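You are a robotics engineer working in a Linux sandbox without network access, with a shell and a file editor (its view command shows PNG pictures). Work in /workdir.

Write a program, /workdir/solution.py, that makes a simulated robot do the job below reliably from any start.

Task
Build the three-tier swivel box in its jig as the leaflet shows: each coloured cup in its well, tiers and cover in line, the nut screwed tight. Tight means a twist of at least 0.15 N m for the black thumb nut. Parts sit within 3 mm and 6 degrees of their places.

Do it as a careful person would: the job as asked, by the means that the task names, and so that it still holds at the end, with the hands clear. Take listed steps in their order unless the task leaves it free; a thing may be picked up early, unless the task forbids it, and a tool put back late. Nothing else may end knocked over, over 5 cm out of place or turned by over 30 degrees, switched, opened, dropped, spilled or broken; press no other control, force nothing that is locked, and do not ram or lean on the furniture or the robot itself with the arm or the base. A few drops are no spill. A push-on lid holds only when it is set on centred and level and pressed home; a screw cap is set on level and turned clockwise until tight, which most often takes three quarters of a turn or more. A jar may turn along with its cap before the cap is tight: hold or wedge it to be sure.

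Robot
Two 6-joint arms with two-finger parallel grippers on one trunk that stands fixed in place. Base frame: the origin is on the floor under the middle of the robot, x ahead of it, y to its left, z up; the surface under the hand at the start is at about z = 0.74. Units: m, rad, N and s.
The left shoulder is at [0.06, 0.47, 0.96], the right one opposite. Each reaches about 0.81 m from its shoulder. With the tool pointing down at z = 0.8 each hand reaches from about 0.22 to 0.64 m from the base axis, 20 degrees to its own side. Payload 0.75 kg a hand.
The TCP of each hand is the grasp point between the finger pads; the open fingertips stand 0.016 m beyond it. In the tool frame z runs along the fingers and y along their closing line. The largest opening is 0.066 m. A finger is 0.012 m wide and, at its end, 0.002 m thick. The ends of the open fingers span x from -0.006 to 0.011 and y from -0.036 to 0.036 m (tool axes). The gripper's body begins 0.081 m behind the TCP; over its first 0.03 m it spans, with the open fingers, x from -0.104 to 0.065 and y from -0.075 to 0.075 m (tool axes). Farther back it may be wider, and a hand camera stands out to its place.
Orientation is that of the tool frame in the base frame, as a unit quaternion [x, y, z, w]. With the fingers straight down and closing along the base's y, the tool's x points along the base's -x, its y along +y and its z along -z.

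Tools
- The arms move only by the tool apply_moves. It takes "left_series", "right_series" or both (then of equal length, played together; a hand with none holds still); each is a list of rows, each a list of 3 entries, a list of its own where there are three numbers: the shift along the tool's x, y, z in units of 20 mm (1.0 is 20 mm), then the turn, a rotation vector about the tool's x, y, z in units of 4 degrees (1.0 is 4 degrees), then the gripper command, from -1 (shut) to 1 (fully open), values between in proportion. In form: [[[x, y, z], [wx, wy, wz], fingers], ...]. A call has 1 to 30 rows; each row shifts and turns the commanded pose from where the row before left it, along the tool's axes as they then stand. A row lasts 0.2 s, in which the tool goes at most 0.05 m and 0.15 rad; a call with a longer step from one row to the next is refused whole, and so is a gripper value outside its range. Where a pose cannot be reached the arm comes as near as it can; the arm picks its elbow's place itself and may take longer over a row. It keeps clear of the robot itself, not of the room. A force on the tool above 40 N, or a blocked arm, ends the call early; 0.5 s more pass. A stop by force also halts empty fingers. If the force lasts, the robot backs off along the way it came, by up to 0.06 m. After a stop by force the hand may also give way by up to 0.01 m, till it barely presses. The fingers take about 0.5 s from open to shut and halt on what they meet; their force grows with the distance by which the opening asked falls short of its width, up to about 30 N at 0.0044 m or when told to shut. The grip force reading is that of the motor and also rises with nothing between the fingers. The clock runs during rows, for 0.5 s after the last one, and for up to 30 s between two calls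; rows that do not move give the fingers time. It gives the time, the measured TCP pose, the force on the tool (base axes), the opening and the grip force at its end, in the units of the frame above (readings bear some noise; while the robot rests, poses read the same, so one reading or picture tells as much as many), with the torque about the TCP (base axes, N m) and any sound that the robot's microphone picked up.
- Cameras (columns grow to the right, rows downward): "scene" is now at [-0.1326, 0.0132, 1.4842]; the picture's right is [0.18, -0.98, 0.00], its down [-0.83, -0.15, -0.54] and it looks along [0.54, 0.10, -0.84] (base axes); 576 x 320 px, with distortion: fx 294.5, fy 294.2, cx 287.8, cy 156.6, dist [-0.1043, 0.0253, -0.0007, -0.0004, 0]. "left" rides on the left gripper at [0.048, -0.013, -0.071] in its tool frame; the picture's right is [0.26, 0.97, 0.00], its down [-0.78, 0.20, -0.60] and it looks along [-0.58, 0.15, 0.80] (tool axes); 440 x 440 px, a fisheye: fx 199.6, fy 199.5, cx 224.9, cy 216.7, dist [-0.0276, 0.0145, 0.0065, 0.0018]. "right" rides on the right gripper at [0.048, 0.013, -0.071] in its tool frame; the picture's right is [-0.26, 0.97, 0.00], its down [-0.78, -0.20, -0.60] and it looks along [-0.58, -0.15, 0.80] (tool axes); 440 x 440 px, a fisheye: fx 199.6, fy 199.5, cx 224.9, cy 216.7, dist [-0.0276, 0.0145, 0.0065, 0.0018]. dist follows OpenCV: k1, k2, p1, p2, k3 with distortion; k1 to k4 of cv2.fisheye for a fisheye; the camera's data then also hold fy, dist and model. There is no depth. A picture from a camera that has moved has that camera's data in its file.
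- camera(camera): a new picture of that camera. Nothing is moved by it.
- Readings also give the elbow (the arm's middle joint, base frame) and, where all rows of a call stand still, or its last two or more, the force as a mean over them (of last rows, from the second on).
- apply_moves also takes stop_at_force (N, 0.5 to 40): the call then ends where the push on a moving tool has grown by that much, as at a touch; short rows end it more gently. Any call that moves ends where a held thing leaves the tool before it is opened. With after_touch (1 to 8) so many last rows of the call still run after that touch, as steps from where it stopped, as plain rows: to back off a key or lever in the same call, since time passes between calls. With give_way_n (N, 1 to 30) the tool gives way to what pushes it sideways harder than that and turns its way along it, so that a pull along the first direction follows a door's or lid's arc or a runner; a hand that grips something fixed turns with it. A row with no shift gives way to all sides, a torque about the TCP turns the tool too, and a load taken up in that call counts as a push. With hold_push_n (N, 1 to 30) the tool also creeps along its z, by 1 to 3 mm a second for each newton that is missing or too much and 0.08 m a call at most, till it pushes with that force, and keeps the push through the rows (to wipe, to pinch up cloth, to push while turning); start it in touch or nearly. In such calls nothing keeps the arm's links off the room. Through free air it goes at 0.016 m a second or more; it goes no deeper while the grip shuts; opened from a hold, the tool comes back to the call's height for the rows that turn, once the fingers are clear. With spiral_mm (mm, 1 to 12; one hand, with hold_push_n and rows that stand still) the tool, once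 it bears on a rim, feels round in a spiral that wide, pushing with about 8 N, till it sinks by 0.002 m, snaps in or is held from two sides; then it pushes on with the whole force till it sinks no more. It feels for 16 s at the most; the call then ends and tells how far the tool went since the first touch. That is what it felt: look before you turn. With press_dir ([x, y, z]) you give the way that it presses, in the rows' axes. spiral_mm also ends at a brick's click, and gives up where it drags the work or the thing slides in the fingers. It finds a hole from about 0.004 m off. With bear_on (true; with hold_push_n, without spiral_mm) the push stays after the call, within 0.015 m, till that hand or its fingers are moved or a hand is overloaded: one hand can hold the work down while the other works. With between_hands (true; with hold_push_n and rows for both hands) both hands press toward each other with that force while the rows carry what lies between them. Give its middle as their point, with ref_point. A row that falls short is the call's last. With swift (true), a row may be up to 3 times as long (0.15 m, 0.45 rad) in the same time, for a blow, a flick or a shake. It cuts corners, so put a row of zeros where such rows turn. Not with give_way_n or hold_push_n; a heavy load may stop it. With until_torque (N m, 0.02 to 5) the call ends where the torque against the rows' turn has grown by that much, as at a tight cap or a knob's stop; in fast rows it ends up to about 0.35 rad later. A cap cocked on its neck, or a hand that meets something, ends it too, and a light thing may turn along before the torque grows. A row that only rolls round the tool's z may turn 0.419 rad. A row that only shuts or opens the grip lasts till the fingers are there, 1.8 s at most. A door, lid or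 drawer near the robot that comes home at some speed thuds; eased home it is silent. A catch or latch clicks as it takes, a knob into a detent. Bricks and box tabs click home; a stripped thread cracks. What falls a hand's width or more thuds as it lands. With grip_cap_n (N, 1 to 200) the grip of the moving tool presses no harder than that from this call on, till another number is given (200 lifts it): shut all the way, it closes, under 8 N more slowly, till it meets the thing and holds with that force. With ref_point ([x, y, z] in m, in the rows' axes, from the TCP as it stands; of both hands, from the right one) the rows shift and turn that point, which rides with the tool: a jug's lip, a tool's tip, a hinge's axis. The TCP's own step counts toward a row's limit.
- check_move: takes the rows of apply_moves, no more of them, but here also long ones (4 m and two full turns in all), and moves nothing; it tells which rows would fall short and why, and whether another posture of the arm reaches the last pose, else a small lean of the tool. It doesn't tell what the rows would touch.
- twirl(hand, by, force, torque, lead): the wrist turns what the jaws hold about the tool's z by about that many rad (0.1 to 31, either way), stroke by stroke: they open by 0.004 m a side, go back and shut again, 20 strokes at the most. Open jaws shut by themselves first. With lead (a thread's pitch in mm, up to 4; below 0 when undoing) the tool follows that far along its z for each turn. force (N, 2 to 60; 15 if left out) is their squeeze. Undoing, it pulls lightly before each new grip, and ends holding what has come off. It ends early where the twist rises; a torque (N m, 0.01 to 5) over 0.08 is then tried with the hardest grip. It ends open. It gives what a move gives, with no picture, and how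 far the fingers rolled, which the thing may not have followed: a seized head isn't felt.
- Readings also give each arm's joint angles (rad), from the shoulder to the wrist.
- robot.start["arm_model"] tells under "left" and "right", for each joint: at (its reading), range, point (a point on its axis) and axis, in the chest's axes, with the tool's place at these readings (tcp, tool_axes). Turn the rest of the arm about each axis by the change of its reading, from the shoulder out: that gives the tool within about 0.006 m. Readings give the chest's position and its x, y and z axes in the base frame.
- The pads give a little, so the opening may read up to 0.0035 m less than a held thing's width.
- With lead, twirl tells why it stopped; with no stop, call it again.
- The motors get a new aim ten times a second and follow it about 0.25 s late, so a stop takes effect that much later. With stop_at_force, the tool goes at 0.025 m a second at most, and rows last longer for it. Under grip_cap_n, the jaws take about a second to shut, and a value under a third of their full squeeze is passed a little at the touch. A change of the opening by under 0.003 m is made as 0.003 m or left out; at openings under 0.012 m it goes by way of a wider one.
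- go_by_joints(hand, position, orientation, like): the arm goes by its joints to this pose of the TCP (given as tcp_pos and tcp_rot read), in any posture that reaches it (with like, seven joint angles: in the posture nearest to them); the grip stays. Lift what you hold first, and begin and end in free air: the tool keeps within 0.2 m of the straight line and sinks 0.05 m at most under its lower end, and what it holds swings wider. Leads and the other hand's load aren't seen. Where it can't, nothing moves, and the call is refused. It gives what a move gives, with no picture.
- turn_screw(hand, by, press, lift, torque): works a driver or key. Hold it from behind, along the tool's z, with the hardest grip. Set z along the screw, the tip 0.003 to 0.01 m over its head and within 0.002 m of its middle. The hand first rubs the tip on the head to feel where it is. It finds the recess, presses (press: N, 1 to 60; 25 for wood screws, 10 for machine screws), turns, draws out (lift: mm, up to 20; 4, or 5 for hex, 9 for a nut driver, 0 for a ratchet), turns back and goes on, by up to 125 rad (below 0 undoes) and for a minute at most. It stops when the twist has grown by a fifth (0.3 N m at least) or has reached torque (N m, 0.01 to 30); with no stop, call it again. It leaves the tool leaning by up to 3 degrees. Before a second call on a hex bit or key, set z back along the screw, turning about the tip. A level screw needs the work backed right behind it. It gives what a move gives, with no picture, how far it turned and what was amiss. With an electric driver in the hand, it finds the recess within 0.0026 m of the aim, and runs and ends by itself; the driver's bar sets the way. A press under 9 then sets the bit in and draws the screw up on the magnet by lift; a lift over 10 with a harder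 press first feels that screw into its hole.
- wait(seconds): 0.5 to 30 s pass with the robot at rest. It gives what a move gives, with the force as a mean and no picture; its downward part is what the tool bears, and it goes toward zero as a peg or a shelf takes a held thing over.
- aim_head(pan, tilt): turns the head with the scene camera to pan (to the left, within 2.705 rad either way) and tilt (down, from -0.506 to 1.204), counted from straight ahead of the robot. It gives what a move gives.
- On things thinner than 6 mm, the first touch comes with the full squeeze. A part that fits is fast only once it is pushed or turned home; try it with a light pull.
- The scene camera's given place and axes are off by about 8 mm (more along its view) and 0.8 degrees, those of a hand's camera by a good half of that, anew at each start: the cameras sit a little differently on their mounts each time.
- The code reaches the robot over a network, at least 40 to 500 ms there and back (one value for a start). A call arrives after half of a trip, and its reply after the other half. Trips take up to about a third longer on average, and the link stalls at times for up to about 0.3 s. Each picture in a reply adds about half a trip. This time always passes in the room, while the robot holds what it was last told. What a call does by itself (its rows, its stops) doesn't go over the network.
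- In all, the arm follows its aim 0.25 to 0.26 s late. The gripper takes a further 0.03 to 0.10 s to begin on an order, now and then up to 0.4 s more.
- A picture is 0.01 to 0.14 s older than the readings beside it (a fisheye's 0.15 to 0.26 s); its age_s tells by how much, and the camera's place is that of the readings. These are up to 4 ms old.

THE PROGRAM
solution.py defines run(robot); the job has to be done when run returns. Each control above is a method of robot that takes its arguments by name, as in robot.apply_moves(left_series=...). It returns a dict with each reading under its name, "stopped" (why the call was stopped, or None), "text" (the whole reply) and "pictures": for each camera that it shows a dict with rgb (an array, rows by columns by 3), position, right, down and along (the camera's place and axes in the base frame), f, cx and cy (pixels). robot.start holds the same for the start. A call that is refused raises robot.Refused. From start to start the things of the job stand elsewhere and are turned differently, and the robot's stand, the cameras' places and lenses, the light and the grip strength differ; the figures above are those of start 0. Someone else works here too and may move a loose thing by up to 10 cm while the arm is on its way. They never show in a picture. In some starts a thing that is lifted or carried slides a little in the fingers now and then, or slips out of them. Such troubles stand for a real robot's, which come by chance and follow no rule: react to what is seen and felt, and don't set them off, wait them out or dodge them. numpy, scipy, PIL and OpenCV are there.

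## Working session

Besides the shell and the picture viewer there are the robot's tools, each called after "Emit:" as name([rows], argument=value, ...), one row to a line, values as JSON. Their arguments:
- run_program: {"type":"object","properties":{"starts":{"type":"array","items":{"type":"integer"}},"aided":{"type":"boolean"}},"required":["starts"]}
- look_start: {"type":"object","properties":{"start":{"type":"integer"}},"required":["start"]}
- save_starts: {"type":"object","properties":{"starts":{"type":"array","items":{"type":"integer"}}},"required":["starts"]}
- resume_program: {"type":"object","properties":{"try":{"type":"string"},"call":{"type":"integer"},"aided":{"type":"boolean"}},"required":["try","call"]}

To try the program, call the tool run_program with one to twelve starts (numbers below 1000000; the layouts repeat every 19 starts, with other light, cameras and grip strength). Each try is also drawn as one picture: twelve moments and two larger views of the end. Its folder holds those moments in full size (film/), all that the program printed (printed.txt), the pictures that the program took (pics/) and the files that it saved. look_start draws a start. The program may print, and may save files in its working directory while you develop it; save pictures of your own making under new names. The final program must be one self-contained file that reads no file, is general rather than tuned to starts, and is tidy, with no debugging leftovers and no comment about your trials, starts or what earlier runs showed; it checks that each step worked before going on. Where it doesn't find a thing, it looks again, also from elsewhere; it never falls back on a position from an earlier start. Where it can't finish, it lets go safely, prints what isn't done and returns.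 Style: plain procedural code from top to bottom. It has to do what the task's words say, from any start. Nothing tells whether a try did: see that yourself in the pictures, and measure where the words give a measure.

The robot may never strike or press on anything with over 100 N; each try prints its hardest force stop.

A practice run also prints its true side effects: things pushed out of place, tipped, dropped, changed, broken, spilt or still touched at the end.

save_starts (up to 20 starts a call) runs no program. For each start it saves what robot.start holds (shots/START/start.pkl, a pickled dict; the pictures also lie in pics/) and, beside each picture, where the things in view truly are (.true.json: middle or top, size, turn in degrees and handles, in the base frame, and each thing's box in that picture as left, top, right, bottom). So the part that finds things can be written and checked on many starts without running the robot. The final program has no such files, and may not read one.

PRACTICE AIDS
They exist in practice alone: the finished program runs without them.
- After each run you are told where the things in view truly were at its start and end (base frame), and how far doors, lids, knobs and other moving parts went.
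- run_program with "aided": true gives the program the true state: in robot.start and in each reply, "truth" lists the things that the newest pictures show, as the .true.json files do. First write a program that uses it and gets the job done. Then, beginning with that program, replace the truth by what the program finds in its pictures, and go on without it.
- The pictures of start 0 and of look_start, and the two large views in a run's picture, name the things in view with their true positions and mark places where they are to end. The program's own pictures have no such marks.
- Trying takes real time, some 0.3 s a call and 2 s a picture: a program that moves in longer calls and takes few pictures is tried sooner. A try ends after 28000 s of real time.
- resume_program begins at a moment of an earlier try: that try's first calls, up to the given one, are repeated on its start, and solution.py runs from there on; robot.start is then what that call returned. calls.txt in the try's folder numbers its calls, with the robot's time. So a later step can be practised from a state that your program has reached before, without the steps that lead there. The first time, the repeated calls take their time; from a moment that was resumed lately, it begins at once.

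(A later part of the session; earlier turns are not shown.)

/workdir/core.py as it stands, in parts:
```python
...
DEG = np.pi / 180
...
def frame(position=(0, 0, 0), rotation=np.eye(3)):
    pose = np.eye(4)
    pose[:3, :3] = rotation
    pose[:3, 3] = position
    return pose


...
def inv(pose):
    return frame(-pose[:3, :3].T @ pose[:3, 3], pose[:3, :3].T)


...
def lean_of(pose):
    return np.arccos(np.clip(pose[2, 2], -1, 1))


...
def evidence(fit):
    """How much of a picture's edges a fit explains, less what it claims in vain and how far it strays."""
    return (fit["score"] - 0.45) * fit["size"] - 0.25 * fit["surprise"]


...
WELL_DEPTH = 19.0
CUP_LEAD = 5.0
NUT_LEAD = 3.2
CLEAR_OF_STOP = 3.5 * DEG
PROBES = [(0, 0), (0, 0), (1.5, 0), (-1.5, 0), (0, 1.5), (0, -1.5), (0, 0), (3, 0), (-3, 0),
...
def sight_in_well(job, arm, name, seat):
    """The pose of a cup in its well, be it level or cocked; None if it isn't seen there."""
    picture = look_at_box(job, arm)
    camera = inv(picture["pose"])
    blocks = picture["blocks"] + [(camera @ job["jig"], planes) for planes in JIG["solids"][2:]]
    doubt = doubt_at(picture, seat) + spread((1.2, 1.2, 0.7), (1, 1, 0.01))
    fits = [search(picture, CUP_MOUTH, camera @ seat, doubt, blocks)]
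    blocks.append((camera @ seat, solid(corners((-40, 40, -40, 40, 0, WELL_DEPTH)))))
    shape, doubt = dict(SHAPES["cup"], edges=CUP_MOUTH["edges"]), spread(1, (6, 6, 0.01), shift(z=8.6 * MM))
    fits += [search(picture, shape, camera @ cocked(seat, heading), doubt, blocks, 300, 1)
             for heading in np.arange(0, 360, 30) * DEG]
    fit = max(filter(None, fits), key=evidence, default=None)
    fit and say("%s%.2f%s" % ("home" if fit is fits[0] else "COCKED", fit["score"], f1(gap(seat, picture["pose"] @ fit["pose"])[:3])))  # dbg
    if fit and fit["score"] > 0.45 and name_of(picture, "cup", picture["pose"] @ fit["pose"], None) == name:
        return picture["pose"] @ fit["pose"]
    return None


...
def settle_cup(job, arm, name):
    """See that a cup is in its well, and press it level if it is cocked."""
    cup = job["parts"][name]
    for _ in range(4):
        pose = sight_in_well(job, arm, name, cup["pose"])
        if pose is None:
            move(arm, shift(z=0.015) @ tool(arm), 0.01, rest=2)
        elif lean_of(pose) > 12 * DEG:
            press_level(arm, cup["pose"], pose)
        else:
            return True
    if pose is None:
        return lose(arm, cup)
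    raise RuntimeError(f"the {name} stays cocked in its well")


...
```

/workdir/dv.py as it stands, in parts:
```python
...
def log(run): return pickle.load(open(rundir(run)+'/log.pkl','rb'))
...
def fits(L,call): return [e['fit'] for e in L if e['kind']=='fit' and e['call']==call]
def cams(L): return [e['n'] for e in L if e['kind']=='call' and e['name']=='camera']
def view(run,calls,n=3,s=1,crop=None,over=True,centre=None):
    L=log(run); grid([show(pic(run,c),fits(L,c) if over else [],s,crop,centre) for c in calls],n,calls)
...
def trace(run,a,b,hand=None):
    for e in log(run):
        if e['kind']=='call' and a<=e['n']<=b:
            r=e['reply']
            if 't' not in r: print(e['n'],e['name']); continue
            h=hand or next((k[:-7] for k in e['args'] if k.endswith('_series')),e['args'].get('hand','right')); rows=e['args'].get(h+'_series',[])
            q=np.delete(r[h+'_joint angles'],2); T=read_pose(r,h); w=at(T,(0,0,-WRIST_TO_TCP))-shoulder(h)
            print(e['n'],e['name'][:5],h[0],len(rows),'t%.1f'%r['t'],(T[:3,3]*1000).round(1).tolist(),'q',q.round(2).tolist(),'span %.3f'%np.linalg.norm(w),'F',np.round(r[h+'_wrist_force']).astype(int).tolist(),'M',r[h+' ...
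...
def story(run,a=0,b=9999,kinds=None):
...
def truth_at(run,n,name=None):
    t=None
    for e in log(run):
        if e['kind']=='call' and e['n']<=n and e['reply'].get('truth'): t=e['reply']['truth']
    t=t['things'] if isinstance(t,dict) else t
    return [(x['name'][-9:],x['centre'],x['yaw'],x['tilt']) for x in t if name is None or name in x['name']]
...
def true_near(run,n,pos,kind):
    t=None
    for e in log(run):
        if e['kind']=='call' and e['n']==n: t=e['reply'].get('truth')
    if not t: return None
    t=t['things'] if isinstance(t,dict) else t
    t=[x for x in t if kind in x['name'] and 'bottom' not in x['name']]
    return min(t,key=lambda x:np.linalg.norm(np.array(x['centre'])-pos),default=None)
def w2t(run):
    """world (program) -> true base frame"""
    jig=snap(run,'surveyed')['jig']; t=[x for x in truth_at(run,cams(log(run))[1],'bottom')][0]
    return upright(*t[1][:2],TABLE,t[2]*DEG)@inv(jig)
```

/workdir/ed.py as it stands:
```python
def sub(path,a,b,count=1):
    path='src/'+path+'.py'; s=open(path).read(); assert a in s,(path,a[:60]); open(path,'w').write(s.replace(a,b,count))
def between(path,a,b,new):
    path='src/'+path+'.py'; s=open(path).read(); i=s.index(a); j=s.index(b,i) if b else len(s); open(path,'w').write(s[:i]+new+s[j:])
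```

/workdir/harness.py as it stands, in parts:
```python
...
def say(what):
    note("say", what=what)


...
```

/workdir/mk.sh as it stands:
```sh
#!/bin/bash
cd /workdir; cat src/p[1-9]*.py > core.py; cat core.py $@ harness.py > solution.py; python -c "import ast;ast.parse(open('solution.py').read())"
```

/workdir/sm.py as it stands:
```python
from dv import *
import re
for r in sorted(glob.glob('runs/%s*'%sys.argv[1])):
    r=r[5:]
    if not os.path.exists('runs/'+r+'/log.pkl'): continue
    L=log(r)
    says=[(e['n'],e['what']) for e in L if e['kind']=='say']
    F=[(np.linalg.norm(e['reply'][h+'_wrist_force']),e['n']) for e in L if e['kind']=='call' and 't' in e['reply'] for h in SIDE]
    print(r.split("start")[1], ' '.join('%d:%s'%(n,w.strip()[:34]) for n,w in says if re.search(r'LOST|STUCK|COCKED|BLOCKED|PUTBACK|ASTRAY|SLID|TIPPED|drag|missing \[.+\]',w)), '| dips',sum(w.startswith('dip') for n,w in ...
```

Emit:
run_program(starts=[1015,1016,1017,1018,1019,1021,1023,1024], aided=true)

```text
start 1015: the program ran to its end; ended at 1083 s after 691 calls; force stops 0; side effects: none; picture: runs/036_start1015/film.png
truly, at the start (base frame, m): pale tier middle [0.564, 0.27, 0.751], turned -32.0 degrees; dark tier middle [0.573, -0.174, 0.751], turned 108.0 degrees; swivel cover middle [0.396, -0.34, 0.746], turned 64.0 degrees; little lacquered cup middle [0.389, 0.155, 0.748], turned 15.0 degrees; little lacquered cup middle [0.388, -0.057, 0.748], turned 6.0 degrees; little lacquered cup middle [0.441, -0.177, 0.748], turned -91.0 degrees; little lacquered cup middle [0.418, 0.084, 0.748], turned -173.0 degrees; little lacquered cup middle [0.408, 0.232, 0.748], turned -87.0 degrees; little lacquered cup middle [0.519, 0.129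, 0.748], turned 106.0 degrees; brass collar middle [0.571, 0.015, 0.744], turned -113.0 degrees; black thumb nut middle [0.356, -0.159, 0.752], turned -3.0 degrees; bottom tier middle [0.5, -0.02, 0.793], turned -90.0 degrees
truly, at the end (base frame, m): pale tier middle [0.5, -0.02, 0.778], turned -91.0 degrees; dark tier middle [0.5, -0.019, 0.801], turned -91.0 degrees; swivel cover middle [0.5, -0.019, 0.819], turned -91.0 degrees; brass collar middle [0.499, -0.07, 0.829], turned -131.0 degrees; black thumb nut middle [0.499, -0.07, 0.845], turned -67.0 degrees; stepped roof middle [0.4, -0.64, 0.769], turned -90.0 degrees; grooved post middle [0.55, -0.512, 0.797], turned -90.0 degrees; grooved post middle [0.55, -0.578, 0.797], turned 0.0 degrees; grooved post middle [0.55, -0.642, 0.797], turned -90.0 degrees
truly, parts that move: door lever turns from 0 (shut) to 40 (open) degrees: -0 at the start, -0 to -0 on the way, -0 at the end
The box is built and the nut is tight.
calls 691 t 1082.5 cpu 66 MB 297

start 1016: the program ran to its end; ended at 1122 s after 656 calls; force stops 0; side effects: none; picture: runs/036_start1016/film.png
truly, at the start (base frame, m): pale tier middle [0.379, 0.385, 0.751], turned 33.0 degrees; dark tier middle [0.548, -0.146, 0.751], turned 152.0 degrees; swivel cover middle [0.371, -0.163, 0.746], turned 150.0 degrees; little lacquered cup middle [0.387, 0.203, 0.748], turned 97.0 degrees; little lacquered cup middle [0.311, 0.004, 0.748], turned 159.0 degrees; little lacquered cup middle [0.587, 0.149, 0.748], turned -32.0 degrees; little lacquered cup middle [0.315, 0.134, 0.748], turned -161.0 degrees; little lacquered cup middle [0.59, 0.084, 0.748], turned -146.0 degrees; little lacquered cup middle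 [0.564, 0.229, 0.748], turned 75.0 degrees; brass collar middle [0.39, 0.065, 0.744], turned -85.0 degrees; black thumb nut middle [0.566, -0.27, 0.752], turned -72.0 degrees; bottom tier middle [0.5, 0.03, 0.793], turned -90.0 degrees; leaflet middle [0.742, 0.125, 0.873], turned -88.0 degrees
truly, at the end (base frame, m): pale tier middle [0.5, 0.03, 0.778], turned -91.0 degrees; dark tier middle [0.5, 0.03, 0.801], turned -90.0 degrees; swivel cover middle [0.5, 0.03, 0.819], turned -90.0 degrees; brass collar middle [0.5, -0.02, 0.829], turned -134.0 degrees; black thumb nut middle [0.5, -0.02, 0.845], turned -109.0 degrees; stepped roof middle [0.4, -0.59, 0.769], turned -90.0 degrees; grooved post middle [0.55, -0.462, 0.797], turned -90.0 degrees; grooved post middle [0.55, -0.528, 0.797], turned 0.0 degrees; grooved post middle [0.55, -0.592, 0.797], turned -90.0 degrees; post holder middle [0.55, -0.56, 0.75], turned -90.0 degrees
truly, parts that move: door lever turns from 0 (shut) to 40 (open) degrees: -0 at the start, -0 to -0 on the way, -0 at the end
!! 197 stopped in row 6 (right hand): the held thing left the tool; the comma []
The box is built and the nut is tight.
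calls 656 t 1122.0 cpu 61 MB 297

start 1017: the program ran to its end; ended at 1009 s after 512 calls; force stops 0; side effects: none; picture: runs/036_start1017/film.png
truly, at the start (base frame, m): pale tier middle [0.432, 0.149, 0.751], turned -100.0 degrees; dark tier middle [0.552, -0.271, 0.751], turned -83.0 degrees; swivel cover middle [0.369, -0.322, 0.746], turned 91.0 degrees; little lacquered cup middle [0.351, 0.273, 0.748], turned 35.0 degrees; little lacquered cup middle [0.342, 0.135, 0.748], turned -106.0 degrees; little lacquered cup middle [0.377, 0.035, 0.748], turned 124.0 degrees; little lacquered cup middle [0.567, -0.136, 0.748], turned -52.0 degrees; little lacquered cup middle [0.579, 0.116, 0.748], turned 89.0 degrees; little lacquered cup middle [0.488, 0.3, 0.748], turned -118.0 degrees; brass collar middle [0.478, -0.229, 0.744], turned 84.0 degrees; black thumb nut middle [0.64, -0.312, 0.752], turned -177.0 degrees; bottom tier middle [0.5, -0.07, 0.793], turned -90.0 degrees
truly, at the end (base frame, m): pale tier middle [0.5, -0.07, 0.778], turned -91.0 degrees; dark tier middle [0.5, -0.07, 0.801], turned -91.0 degrees; swivel cover middle [0.5, -0.071, 0.819], turned -90.0 degrees; brass collar middle [0.5, -0.12, 0.829], turned 125.0 degrees; black thumb nut middle [0.499, -0.12, 0.845], turned 163.0 degrees; grooved post middle [0.55, -0.562, 0.797], turned -90.0 degrees; stepped roof middle [0.4, -0.69, 0.769], turned -90.0 degrees
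truly, parts that move: door lever turns from 0 (shut) to 40 (open) degrees: -0 at the start, -0 to -0 on the way, -0 at the end
The box is built and the nut is tight.
calls 512 t 1008.5 cpu 51 MB 297

start 1018: the program ran to its end; ended at 956 s after 559 calls; force stops 0; side effects: none; picture: runs/036_start1018/film.png
truly, at the start (base frame, m): pale tier middle [0.316, 0.007, 0.751], turned -5.0 degrees; dark tier middle [0.392, -0.141, 0.751], turned 60.0 degrees; swivel cover middle [0.419, -0.344, 0.746], turned 119.0 degrees; little lacquered cup middle [0.387, 0.262, 0.748], turned 27.0 degrees; little lacquered cup middle [0.427, 0.169, 0.748], turned -146.0 degrees; little lacquered cup middle [0.59, 0.256, 0.748], turned -97.0 degrees; little lacquered cup middle [0.528, 0.155, 0.748], turned 124.0 degrees; little lacquered cup middle [0.297, -0.13, 0.748], turned 140.0 degrees; little lacquered cup middle [0.277, 0.221, 0.748], turned -12.0 degrees; brass collar middle [0.475, -0.171, 0.744], turned -152.0 degrees; black thumb nut middle [0.515, -0.242, 0.752], turned 25.0 degrees; bottom tier middle [0.45, 0.03, 0.793], turned -90.0 degrees; leaflet middle [0.693, -0.031, 0.873], turned -92.0 degrees
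truly, at the end (base frame, m): pale tier middle [0.45, 0.03, 0.778], turned -91.0 degrees; dark tier middle [0.45, 0.03, 0.801], turned -91.0 degrees; swivel cover middle [0.45, 0.03, 0.819], turned -90.0 degrees; brass collar middle [0.45, -0.02, 0.829], turned -131.0 degrees; black thumb nut middle [0.45, -0.02, 0.845], turned 4.0 degrees; stepped roof middle [0.35, -0.59, 0.769], turned -90.0 degrees; grooved post middle [0.5, -0.462, 0.797], turned -90.0 degrees; grooved post middle [0.5, -0.528, 0.797], turned 0.0 degrees; grooved post middle [0.5, -0.592, 0.797], turned -90.0 degrees; post holder middle [0.5, -0.56, 0.75], turned -90.0 degrees; grooved post middle [0.5, -0.657, 0.797], turned 180.0 degrees
truly, parts that move: door lever turns from 0 (shut) to 40 (open) degrees: -0 at the start, -0 to -0 on the way, -0 at the end
The box is built and the nut is tight.
calls 559 t 955.6 cpu 55 MB 297

start 1019: the program ran to its end; ended at 1275 s after 745 calls; force stops 0; side effects: none; picture: runs/036_start1019/film.png
truly, at the start (base frame, m): pale tier middle [0.562, 0.158, 0.751], turned -142.0 degrees; dark tier middle [0.414, -0.105, 0.751], turned 2.0 degrees; swivel cover middle [0.59, -0.267, 0.746], turned 1.0 degrees; little lacquered cup middle [0.393, -0.006, 0.748], turned 64.0 degrees; little lacquered cup middle [0.348, 0.209, 0.748], turned -102.0 degrees; little lacquered cup middle [0.681, 0.257, 0.748], turned 67.0 degrees; little lacquered cup middle [0.639, -0.076, 0.748], turned -129.0 degrees; little lacquered cup middle [0.477, 0.353, 0.748], turned 21.0 degrees; little lacquered cup middle [0.556, 0.334, 0.748], turned -91.0 degrees; brass collar middle [0.437, -0.176, 0.744], turned -147.0 degrees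; black thumb nut middle [0.367, 0.083, 0.752], turned 112.0 degrees; bottom tier middle [0.55, -0.02, 0.793], turned -90.0 degrees
truly, at the end (base frame, m): pale tier middle [0.55, -0.02, 0.778], turned -91.0 degrees; dark tier middle [0.55, -0.02, 0.801], turned -90.0 degrees; swivel cover middle [0.55, -0.02, 0.819], turned -90.0 degrees; brass collar middle [0.55, -0.07, 0.829], turned -115.0 degrees; black thumb nut middle [0.549, -0.07, 0.845], turned 43.0 degrees; stepped roof middle [0.45, -0.64, 0.769], turned -90.0 degrees
truly, parts that move: door lever turns from 0 (shut) to 40 (open) degrees: -0 at the start, -0 to -0 on the way, -0 at the end
The box is built and the nut is tight.
calls 745 t 1274.5 cpu 62 MB 297

start 1021: the program ran to its end; ended at 1049 s after 542 calls; force stops 0; side effects: none; picture: runs/036_start1021/film.png
truly, at the start (base frame, m): pale tier middle [0.323, -0.109, 0.751], turned -176.0 degrees; dark tier middle [0.565, -0.403, 0.751], turned -81.0 degrees; swivel cover middle [0.361, -0.383, 0.746], turned -31.0 degrees; little lacquered cup middle [0.43, -0.255, 0.748], turned 143.0 degrees; little lacquered cup middle [0.262, 0.024, 0.748], turned 4.0 degrees; little lacquered cup middle [0.411, 0.203, 0.748], turned 88.0 degrees; little lacquered cup middle [0.271, 0.134, 0.748], turned -31.0 degrees; little lacquered cup middle [0.375, 0.034, 0.748], turned 62.0 degrees; little lacquered cup middle [0.508, 0.118, 0.748], turned -5.0 degrees; black thumb nut middle [0.309, -0.271, 0.752], turned -15.0 degrees; bottom tier middle [0.45, -0.12, 0.793], turned -90.0 degrees; leaflet middle [0.698, -0.102, 0.873], turned -91.0 degrees; grooved post middle [0.5, -0.612, 0.797], turned -90.0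 degrees; grooved post middle [0.5, -0.678, 0.797], turned 0.0 degrees
truly, at the end (base frame, m): pale tier middle [0.45, -0.121, 0.778], turned -91.0 degrees; dark tier middle [0.45, -0.121, 0.801], turned -91.0 degrees; swivel cover middle [0.45, -0.121, 0.819], turned -91.0 degrees; brass collar middle [0.449, -0.171, 0.829], turned 102.0 degrees; black thumb nut middle [0.449, -0.17, 0.845], turned -57.0 degrees; grooved post middle [0.5, -0.612, 0.797], turned -90.0 degrees; grooved post middle [0.5, -0.678, 0.797], turned 0.0 degrees; stepped roof middle [0.35, -0.74, 0.769], turned -90.0 degrees
truly, parts that move: door lever turns from 0 (shut) to 40 (open) degrees: -0 at the start, -0 to -0 on the way, -0 at the end
The box is built and the nut is tight.
calls 542 t 1048.7 cpu 56 MB 297

start 1023: the program ran to its end; ended at 919 s after 588 calls; force stops 0; side effects: none; picture: runs/036_start1023/film.png
truly, at the start (base frame, m): pale tier middle [0.482, 0.345, 0.751], turned -120.0 degrees; dark tier middle [0.527, 0.151, 0.751], turned -88.0 degrees; swivel cover middle [0.463, -0.117, 0.746], turned -69.0 degrees; little lacquered cup middle [0.354, 0.247, 0.748], turned 155.0 degrees; little lacquered cup middle [0.447, 0.24, 0.748], turned 127.0 degrees; little lacquered cup middle [0.284, 0.202, 0.748], turned 110.0 degrees; little lacquered cup middle [0.329, 0.063, 0.748], turned -83.0 degrees; little lacquered cup middle [0.253, 0.085, 0.748], turned 105.0 degrees; little lacquered cup middle [0.261, 0.368, 0.748], turned 153.0 degrees; brass collar middle [0.349, -0.186, 0.744], turned 122.0 degrees; black thumb nut middle [0.368, -0.044, 0.752], turned -110.0 degrees; bottom tier middle [0.45, 0.08, 0.793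], turned -90.0 degrees; leaflet middle [0.696, 0.091, 0.873], turned -91.0 degrees; grooved post middle [0.5, -0.412, 0.797], turned -90.0 degrees
truly, at the end (base frame, m): pale tier middle [0.45, 0.08, 0.778], turned -91.0 degrees; dark tier middle [0.45, 0.08, 0.801], turned -91.0 degrees; swivel cover middle [0.45, 0.08, 0.819], turned -90.0 degrees; brass collar middle [0.45, 0.03, 0.829], turned -10.0 degrees; black thumb nut middle [0.45, 0.03, 0.845], turned -145.0 degrees; stepped roof middle [0.35, -0.54, 0.769], turned -90.0 degrees; grooved post middle [0.5, -0.412, 0.797], turned -90.0 degrees; grooved post middle [0.5, -0.478, 0.797], turned 0.0 degrees; grooved post middle [0.5, -0.542, 0.797], turned -90.0 degrees; grooved post middle [0.5, -0.607, 0.797], turned 180.0 degrees; post holder middle [0.5, -0.51, 0.75], turned -90.0 degrees
The box is built and the nut is tight.
calls 588 t 919.2 cpu 57 MB 297

start 1024: the program ran to its end; ended at 1022 s after 589 calls; force stops 0; side effects: none; picture: runs/036_start1024/film.png
truly, at the start (base frame, m): pale tier middle [0.548, 0.206, 0.751], turned 91.0 degrees; dark tier middle [0.487, -0.31, 0.751], turned -162.0 degrees; swivel cover middle [0.351, -0.188, 0.746], turned -3.0 degrees; little lacquered cup middle [0.314, 0.169, 0.748], turned 96.0 degrees; little lacquered cup middle [0.334, 0.286, 0.748], turned -134.0 degrees; little lacquered cup middle [0.368, -0.001, 0.748], turned -37.0 degrees; little lacquered cup middle [0.331, 0.079, 0.748], turned -101.0 degrees; little lacquered cup middle [0.341, -0.101, 0.748], turned 53.0 degrees; little lacquered cup middle [0.552, 0.054, 0.748], turned -59.0 degrees; brass collar middle [0.481, 0.073, 0.744], turned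 171.0 degrees; black thumb nut middle [0.312, -0.279, 0.752], turned 19.0 degrees; bottom tier middle [0.5, -0.07, 0.793], turned -90.0 degrees; leaflet middle [0.726, -0.058, 0.873], turned -89.0 degrees
truly, at the end (base frame, m): pale tier middle [0.5, -0.07, 0.778], turned -90.0 degrees; dark tier middle [0.5, -0.07, 0.801], turned -90.0 degrees; swivel cover middle [0.5, -0.07, 0.819], turned -90.0 degrees; brass collar middle [0.5, -0.12, 0.829], turned 163.0 degrees; black thumb nut middle [0.5, -0.12, 0.845], turned -65.0 degrees; grooved post middle [0.55, -0.562, 0.797], turned -90.0 degrees; stepped roof middle [0.4, -0.69, 0.769], turned -90.0 degrees
truly, parts that move: door lever turns from 0 (shut) to 40 (open) degrees: -0 at the start, -0 to -0 on the way, -0 at the end
The box is built and the nut is tight.
calls 589 t 1022.0 cpu 56 MB 297
```

```bash
cd /workdir; python sm.py 036; python t28.py 036; cat t28.py; cp -r src src_v036
```

```text
1015 61:COCKED0.77[0.5,5.3,6.0] 70:COCKED0.73[4.4,2.7,6.1] 80:COCKED0.71[0.2,4.3,5.7] 110:drag left [0.1,-0.8,-0.6] [-15.6,8 360:LOST | dips 7 legs 15 F34@614
1016 62:COCKED0.87[-5.2,3.1,6.3] 197:LOST 339:SLID[0.1,-0.2,-2.9][-0.0,0.2,-0.0] | dips 9 legs 14 F33@633
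1017 179:SLID[2.7,-0.2,-7.8][0.0,-8.4,-0.1] | dips 7 legs 11 F32@503
1018  | dips 8 legs 12 F31@8
1019 306:SLID[3.1,-0.9,-4.8][-0.0,-6.6,0.3] | dips 16 legs 15 F31@327
1021  | dips 6 legs 12 F25@139
1023  | dips 9 legs 12 F34@511
1024  | dips 7 legs 13 F33@393
g26 1017 past 38 z 0.8510 0.8450 base 0.07 top [0.24, 0.25, 0.27] screw r t0 240
g26 1023 past 46 z 0.8510 0.8450 base -0.01 top [0.28, 0.3, 0.31] screw l t18 135
g27 1021 past 43 z 0.8510 0.8450 base 0.07 top [0.27, 0.28, 0.31] screw r t0 240
g31 1016 past 50 z 0.8510 0.8450 base -0.04 top [0.36, 0.37, 0.38] screw r t30 105
g32 1015 past 49 z 0.8510 0.8450 base 0.00 top [0.27, 0.27, 0.28] screw r t18 135
g34 1019 past 45 z 0.8510 0.8450 base -0.05 top [0.3, 0.34, 0.37] screw r t30 100
g34 1024 past 48 z 0.8510 0.8450 base 0.05 top [0.34, 0.38, 0.43] screw r t0 240
g34 1018 past 50 z 0.8510 0.8450 base 0.02 top [0.29, 0.29, 0.32] screw r t18 125
from dv import *
rows=[]
for r in sorted(sum((glob.glob('runs/%s*'%a) for a in sys.argv[1:]),[])):
    r=r[5:]
    if not os.path.exists('runs/'+r+'/log.pkl'): continue
    L=log(r)
    s=[e['n'] for e in L if e['kind']=='snap' and e['tag']=='fasten']
    if not s: continue
    c=cams(L); y=lambda n:[x for x in truth_at(r,n,'nut')]
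    first=[y(n) for n in c if n>=s[0] and y(n)][0][0]; last=[y(n) for n in c if y(n)][-1][0]
    hand=[e['what'].split()[1] for e in L if e['kind']=='say' and 'screw' in e['what']][-1]; h={'l':'left','r':'right'}[hand]
    g=max(e['reply'].get(h+'_grip_force',0) for e in L if e['kind']=='call' and e['n']>s[0])
    tw=[float(e['what']) for e in L if e['kind']=='say' and e['what'][0] in '0-' and e['n']>s[0]]
    rows.append((g,r.split("start")[1],(first[2]-last[2])%360,first[1][2],last[1][2],np.mean(tw[:18]),sorted(tw)[-3:],[e['what'].strip() for e in L if e['kind']=='say' and 'screw' in e['what']][-1]))
for x in sorted(rows): print('g%.0f %s past %.0f z %.4f %.4f base %.2f top %s %s'%x)
```

View /workdir/runs/036_start1016/film.png

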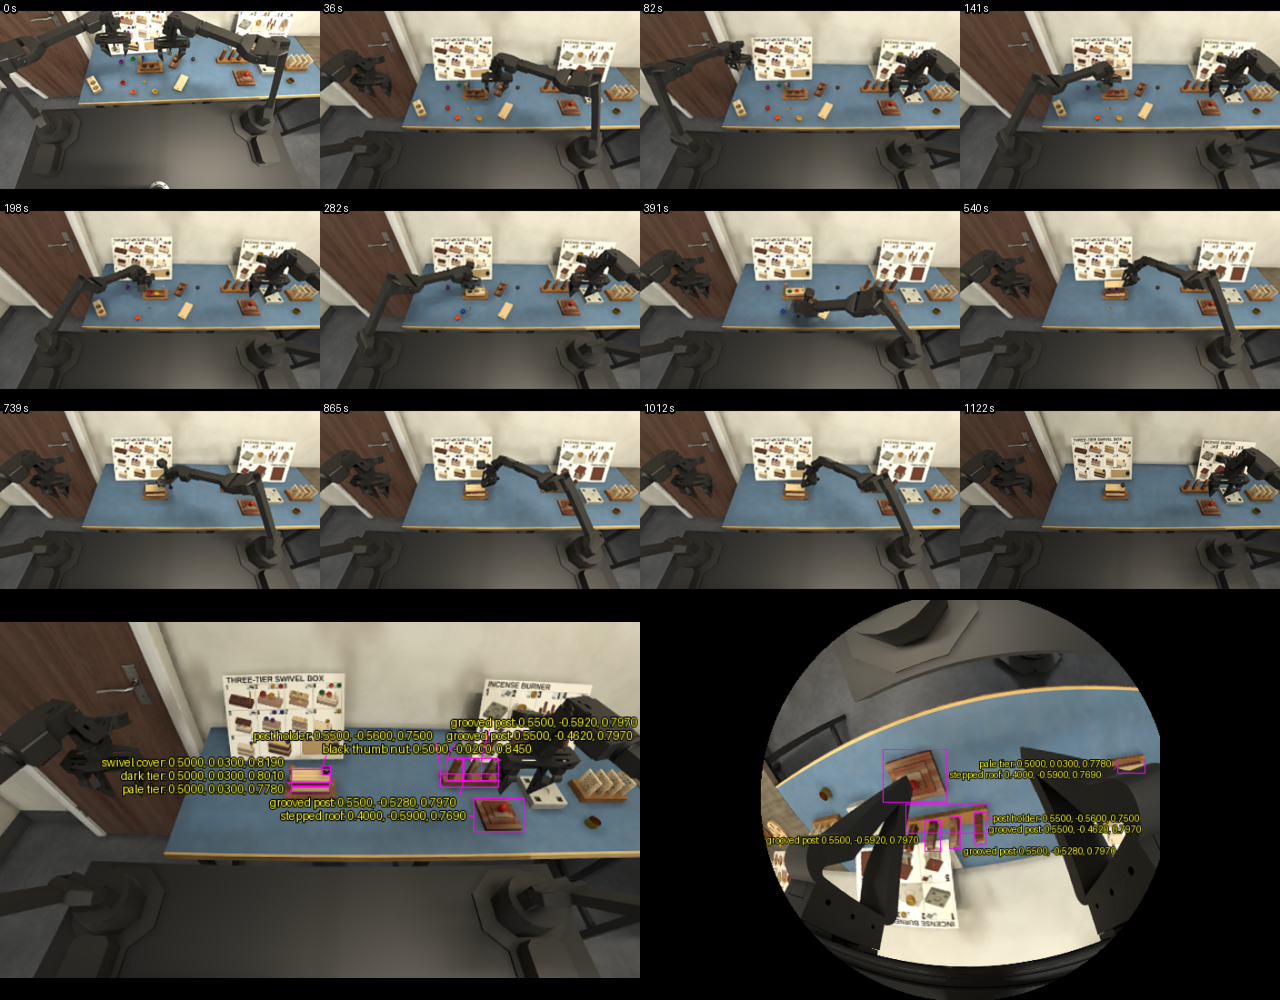

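```bash
cd /workdir; python -c "
from dv import *
r='036_start1015'
story(r,38,92); trace(r,55,90)
c=[n for n in cams(log(r)) if 55<n<92]; print(c)
for n in c: print(n,[x[1:] for x in truth_at(r,n,'cup') if abs(x[1][0]-.5)<.02 and abs(x[1][1])<.04])
view(r,c[-4:],4,2,300,over=False,centre=(225,200))
"; grep -n "CUP_PROFILE =" -A3 core.py
```

```text
 missing []
38 red cup l  t-24 c1.6: p0.81/2.5,-2.1 p0.83/0.1,-1.2 p0.71/0.2,0.7 G[0.8,-0.4,-0.7] L@57[-0.6,0.5,6.8] D[-0.0,0.7,0.2] COCKED0.77[0.5,5.3,6.0] D[-1.2,0.4,3.3] COCKED0.73[4.4,2.7,6.1] D[-0.7,0.9,3.2] COCKED0.71[0.2,4.3,5.7] D[2.0,0.7,0.9] home0.72[0.0,0.9,1.3]
87 yellow cup l  t30 c1.9: p0.76/2.2,-0.8 p0.79/0.9,-0.0
55 apply l 2 t123.0 [493.1, 23.9, 788.2] q [0.88, 1.0, 0.89, -0.29, 1.0, -2.25] span 0.570 F [-13, 15, 4] M [0.38, 0.16, 0.06] w 0.0314 
56 apply l 2 t124.0 [495.2, 21.6, 788.6] q [0.88, 1.0, 0.89, -0.3, 0.98, -2.25] span 0.569 F [-1, 1, 4] M [0.19, 0.19, 0.09] w 0.0314 
57 apply l 2 t125.0 [493.5, 23.7, 787.7] q [0.88, 1.0, 0.89, -0.29, 1.0, -2.25] span 0.569 F [-5, 6, 2] M [-0.31, -0.26, -0.1] w 0.0314 
58 apply l 5 t126.6 [494.1, 24.0, 781.1] q [0.88, 1.01, 0.91, -0.3, 0.97, -2.25] span 0.568 F [2, -3, 8] M [0.23, 0.3, 0.08] w 0.0314 
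59 apply l 1 t127.4 [494.9, 24.5, 780.8] q [0.87, 1.01, 0.91, -0.3, 0.97, -2.24] span 0.568 F [8, -10, 7] M [0.2, 0.31, 0.07] w 0.0411 
60 apply l 6 t129.2 [494.2, 25.4, 819.9] q [0.87, 0.95, 0.89, -0.28, 1.05, -2.26] span 0.570 F [-1, 0, -8] M [-0.32, -0.25, -0.09] w 0.0414 
61 camera
62 apply l 1 t130.6 [494.5, 25.2, 820.8] q [0.88, 0.95, 0.89, -0.28, 1.05, -2.27] span 0.570 F [7, -7, -8] M [-0.06, 0.07, 0.07] w 0.0 
63 apply l 6 t132.4 [495.6, 12.2, 796.8] q [0.89, 1.04, 0.8, -0.28, 1.05, -2.26] span 0.579 F [-18, 23, 3] M [-0.31, -0.22, -0.13] w 0.0 
64 apply l 2 t133.4 [496.5, 11.2, 794.7] q [0.89, 1.04, 0.79, -0.28, 1.05, -2.26] span 0.579 F [4, -5, 3] M [0.26, 0.25, 0.1] w 0.0 
65 apply l 2 t134.4 [495.1, 13.2, 793.7] q [0.89, 1.04, 0.79, -0.28, 1.06, -2.26] span 0.579 F [3, -4, 2] M [-0.03, -0.05, 0.0] w 0.0 
66 apply l 9 t136.8 [494.4, 13.1, 778.9] q [0.89, 1.06, 0.81, -0.29, 1.02, -2.24] span 0.577 F [1, -2, 8] M [0.29, 0.28, 0.13] w 0.0 
67 apply l 3 t138.1 [493.1, 13.7, 793.0] q [0.89, 1.03, 0.81, -0.28, 1.05, -2.26] span 0.577 F [0, 0, -8] M [-0.28, -0.26, -0.08] w 0.0 
68 apply l 4 t139.7 [491.6, 24.6, 819.7] q [0.88, 0.95, 0.89, -0.28, 1.06, -2.26] span 0.570 F [7, -8, -7] M [-0.19, -0.18, -0.06] w 0.0 
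69 apply l 1 t140.9 [491.4, 24.4, 820.0] q [0.88, 0.95, 0.89, -0.28, 1.06, -2.26] span 0.570 F [10, -13, -5] M [0.08, -0.05, 0.0] w 0.0488 
70 camera
71 apply l 1 t142.5 [491.2, 24.1, 820.5] q [0.88, 0.95, 0.89, -0.28, 1.06, -2.26] span 0.570 F [10, -11, -6] M [0.07, -0.02, 0.01] w 0.0 
72 apply l 6 t144.3 [489.1, 17.8, 797.8] q [0.89, 1.0, 0.87, -0.29, 1.03, -2.24] span 0.571 F [-14, 18, 5] M [0.26, 0.29, 0.1] w 0.0 
73 apply l 2 t145.3 [489.6, 19.1, 794.8] q [0.89, 1.0, 0.87, -0.28, 1.02, -2.24] span 0.572 F [-13, 15, 3] M [-0.26, -0.27, -0.1] w 0.0 
74 apply l 2 t146.3 [489.0, 18.6, 795.1] q [0.89, 1.0, 0.87, -0.3, 1.02, -2.24] span 0.572 F [3, -4, 2] M [-0.22, -0.01, 0.0] w 0.0 
75 apply l 2 t147.3 [488.3, 19.7, 794.4] q [0.89, 1.0, 0.87, -0.29, 1.03, -2.24] span 0.571 F [-7, 7, 3] M [-0.24, -0.29, -0.18] w 0.0 
76 apply l 9 t149.7 [487.8, 20.5, 778.9] q [0.89, 1.02, 0.9, -0.3, 0.98, -2.22] span 0.569 F [-6, 4, 9] M [0.27, 0.26, 0.12] w 0.0 
77 apply l 3 t150.9 [486.7, 20.4, 792.4] q [0.89, 1.0, 0.88, -0.28, 1.03, -2.24] span 0.571 F [0, 0, -8] M [-0.28, -0.25, -0.09] w 0.0 
78 apply l 4 t152.3 [491.0, 21.5, 824.5] q [0.88, 0.95, 0.88, -0.28, 1.06, -2.26] span 0.570 F [20, -24, -4] M [0.29, 0.29, 0.13] w 0.0 
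79 apply l 1 t153.3 [491.2, 21.4, 824.9] q [0.88, 0.95, 0.88, -0.28, 1.06, -2.26] span 0.570 F [0, 0, -6] M [-0.18, -0.22, -0.05] w 0.0486 
80 camera
81 apply l 1 t154.7 [491.5, 21.5, 825.6] q [0.88, 0.94, 0.88, -0.28, 1.06, -2.26] span 0.571 F [6, -9, -5] M [-0.05, -0.06, -0.01] w 0.0 
82 apply l 6 t156.5 [495.7, 12.8, 792.8] q [0.89, 1.04, 0.8, -0.29, 1.05, -2.25] span 0.579 F [-10, 13, 4] M [0.23, 0.25, 0.09] w 0.0 
83 apply l 8 t158.7 [498.3, 13.2, 776.4] q [0.88, 1.07, 0.79, -0.29, 1.02, -2.24] span 0.579 F [1, -1, 5] M [0.39, 0.16, 0.11] w 0.0 
84 apply l 3 t159.9 [495.4, 13.3, 794.5] q [0.88, 1.04, 0.8, -0.28, 1.05, -2.26] span 0.579 F [19, -22, -6] M [-0.26, -0.3, -0.11] w 0.0 
85 apply l 5 t161.5 [489.7, 19.9, 824.4] q [0.89, 0.94, 0.88, -0.28, 1.06, -2.26] span 0.570 F [18, -22, -6] M [-0.31, -0.15, -0.08] w 0.0 
86 apply l 1 t162.5 [489.1, 20.0, 824.7] q [0.89, 0.94, 0.88, -0.29, 1.06, -2.25] span 0.570 F [13, -15, -7] M [-0.35, -0.11, -0.13] w 0.0488 
87 camera
88 apply l 1 t164.1 [488.9, 20.0, 825.2] q [0.89, 0.94, 0.88, -0.29, 1.06, -2.25] span 0.571 F [12, -16, -6] M [-0.32, -0.15, -0.08] w 0.0488 
89 apply l 24 t169.5 [388.0, -50.1, 807.2] q [1.0, 0.8, 1.26, 0.06, 0.59, -0.04] span 0.521 F [2, -2, 5] M [0.34, 0.27, -0.01] w 0.0488 
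90 camera
[61, 70, 80, 87, 90]
61 [([0.5, 0.016, 0.756], -126.0, 0)]
70 [([0.5, 0.016, 0.756], -126.0, 0)]
80 [([0.5, 0.015, 0.756], -127.0, 0)]
87 [([0.5, 0.016, 0.756], -123.0, 0)]
90 [([0.5, 0.016, 0.756], -123.0, 0)]
182:CUP_PROFILE = [(11.5, 0), (14.9, 3), (16, 6), (16.6, 10), (16.1, 13.5), (14.6, 17.2)]
183-COLLAR_PROFILE = [(8.3, 0), (8.55, 0.3), (8.55, 7.1), (8.3, 7.4)]
184-NUT_PROFILE = [(11.5, 0.6), (13.15, 1.8), (13.5, 15.7), (11, 19), (7.5, 20.6), (2.5, 22)]
185-LEVELS = BOTTOM_TIER[5] + np.cumsum([0, TIER_HEIGHT, TIER_HEIGHT, COVER_HEIGHT, COLLAR_PROFILE[-1][1]])
```

View /workdir/v/a.png

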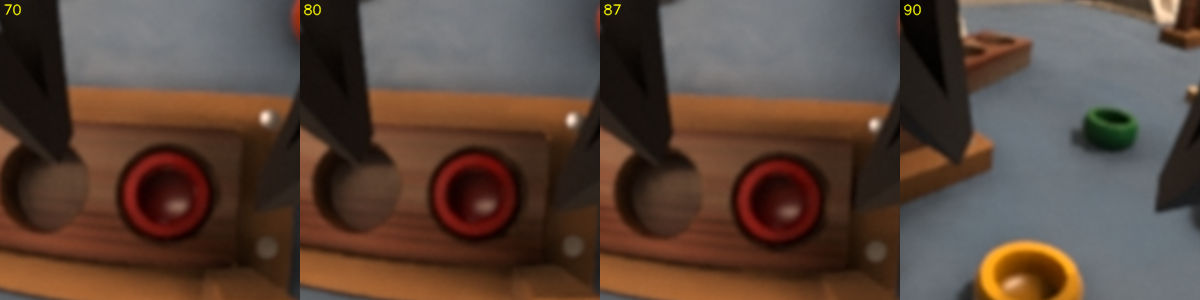

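```bash
cd /workdir; grep -n "def evidence" -A6 core.py; grep -n "CUP_MOUTH" core.py | head -3; cat > t33.py <<'E'
from dv import *
rows=[]
for d in sorted(glob.glob('runs/0[23]*')):
    r=d[5:]
    if r[:3] not in ('022','027','028','033','035','036') or not os.path.exists(d+'/log.pkl'): continue
    L=log(r); by={}
    for e in L:
        if e['kind']=='fit' and e['what']=='other': by.setdefault(e['call'],[]).append(e)
    W=w2t(r)
    for c,es in by.items():
        if len(es)!=13: continue
        seat=es[0]['cam']@es[0]['guess']; t=true_near(r,c,(W@seat)[:3,3]+(0,0,.008),'cup')
        ok=t is not None and np.linalg.norm(np.array(t['centre'])-(W@seat)[:3,3])<0.025
        f0=es[0]['fit']; f1_=max(filter(None,[e['fit'] for e in es[1:]]),key=evidence,default=None)
        if not f0 or not f1_: print(r,c,'none',ok and t['tilt']); continue
        rows.append((r,c,t['tilt'] if ok else -1,f0['score'],f1_['score'],evidence(f0),evidence(f1_),f0['size'],f1_['size'],lean_of(es[0]['cam']@f1_['pose'])/DEG,(es[0]['cam']@f0['pose']-seat)[2,3]*1000, lean_of(inv(frame(np.zeros(3),np.diag([1,-1,-1.])))@es[0]['tool'])/DEG))
pickle.dump(rows,open('t33.pkl','wb'))
lev=[x for x in rows if x[2]==0 or 0<x[2]<8]; print(len(rows),len(lev))
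F='%s %d tilt %d  s0 %.2f s1 %.2f  e0 %.0f e1 %.0f  n %.0f %.0f lean %.0f dz %.1f hand %.0f'
print('level s0',np.round(np.percentile([x[3] for x in lev],[0,1,5,50]),2),'s1-s0',np.round(np.percentile([x[4]-x[3] for x in lev],[50,90,95,99,100]),2))
for x in rows:
    if x[2]>=8 or x[2]<0 or x[6]>x[5]*0.95 or x[3]<0.55: print(F%x)
E
python t33.py
```

```text
411:def evidence(fit):
412-    """How much of a picture's edges a fit explains, less what it claims in vain and how far it strays."""
413-    return (fit["score"] - 0.45) * fit["size"] - 0.25 * fit["surprise"]
414-
415-
416-def edge_maps(picture):
417-    """For twelve directions, how much each pixel looks like an edge across that direction."""
266:CUP_MOUTH = {"edges": np.vstack([ring(0, 0, 17.2, radius) for radius in (10.8, 14.4)]), "rounds": [], "solids": []}
1514:    fits = [search(picture, CUP_MOUTH, camera @ seat, doubt, blocks)]
1516:    shape, doubt = dict(SHAPES["cup"], edges=CUP_MOUTH["edges"]), spread(1, (6, 6, 0.01), shift(z=8.6 * MM))
318 317
level s0 [0.58 0.62 0.71 0.87] s1-s0 [-0.16  0.02  0.03  0.06  0.1 ]
022_start255 102 tilt 0  s0 0.71 s1 0.80  e0 16 e1 18  n 62 65 lean 24 dz 1.1 hand 15
027_start273 58 tilt 0  s0 0.58 s1 0.62  e0 8 e1 10  n 72 64 lean 33 dz 0.8 hand 5
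027_start273 66 tilt 0  s0 0.60 s1 0.64  e0 10 e1 11  n 72 73 lean 27 dz 0.2 hand 5
027_start273 75 tilt 0  s0 0.60 s1 0.64  e0 10 e1 10  n 71 71 lean 32 dz 0.2 hand 5
028_start280 83 tilt 0  s0 0.65 s1 0.70  e0 14 e1 16  n 73 72 lean 34 dz 1.5 hand 0
035_start1006 230 tilt 0  s0 0.63 s1 0.67  e0 12 e1 14  n 69 68 lean 32 dz 0.8 hand 7
035_start1013 60 tilt 0  s0 0.74 s1 0.80  e0 19 e1 21  n 68 65 lean 27 dz 1.3 hand 23
035_start1015 62 tilt 0  s0 0.73 s1 0.76  e0 19 e1 19  n 70 77 lean 12 dz 1.5 hand 25
036_start1015 61 tilt 0  s0 0.74 s1 0.77  e0 20 e1 21  n 71 79 lean 18 dz 1.6 hand 22
036_start1015 70 tilt 0  s0 0.71 s1 0.73  e0 17 e1 18  n 71 79 lean 18 dz 1.6 hand 22
036_start1015 80 tilt 0  s0 0.66 s1 0.71  e0 14 e1 16  n 70 80 lean 13 dz 1.3 hand 22
036_start1016 62 tilt 34  s0 0.53 s1 0.87  e0 3 e1 17  n 69 43 lean 32 dz 0.7 hand 12
```

```bash
cd /workdir; sed -i "s/not in ('022','027','028','033','035','036')/not in ('018','019','020','021','023','024','025','026')/; s/W=w2t(r)/W=w2t(r) if any(e['kind']=='snap' and e['tag']=='surveyed' for e in L) else np.eye(4)/" t33.py; python t33.py 2>&1 | tail -20
python - <<'E'
from ed import *
sub('p9b_box','''    fit = max(filter(None, fits), key=evidence, default=None)
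    fit and say("%s%.2f%s" % ("home"''','''    fit = max(filter(None, fits), key=lambda fit: evidence(fit) + LEVEL_ODDS * (fit is fits[0]), default=None)
    fit and say("%s%.2f%s" % ("home"''')
sub('p9b_box','''CUP_LEAD = 5.0
''','''CUP_LEAD = 5.0
LEVEL_ODDS = 4
''')
sub('p9b_box','''    cup = job["parts"][name]
    for _ in range(4):''','''    cup = job["parts"][name]
    for _ in range(5):''')
E
```

```text
3 2
level s0 [0.86 0.86 0.86 0.86] s1-s0 [-0.3  -0.27 -0.26 -0.26 -0.26]
021_start238 201 tilt 35  s0 0.58 s1 0.74  e0 9 e1 17  n 69 65 lean 32 dz -0.4 hand 33
```

```bash
cd /workdir; ./mk.sh
```

```text
(no output)
```

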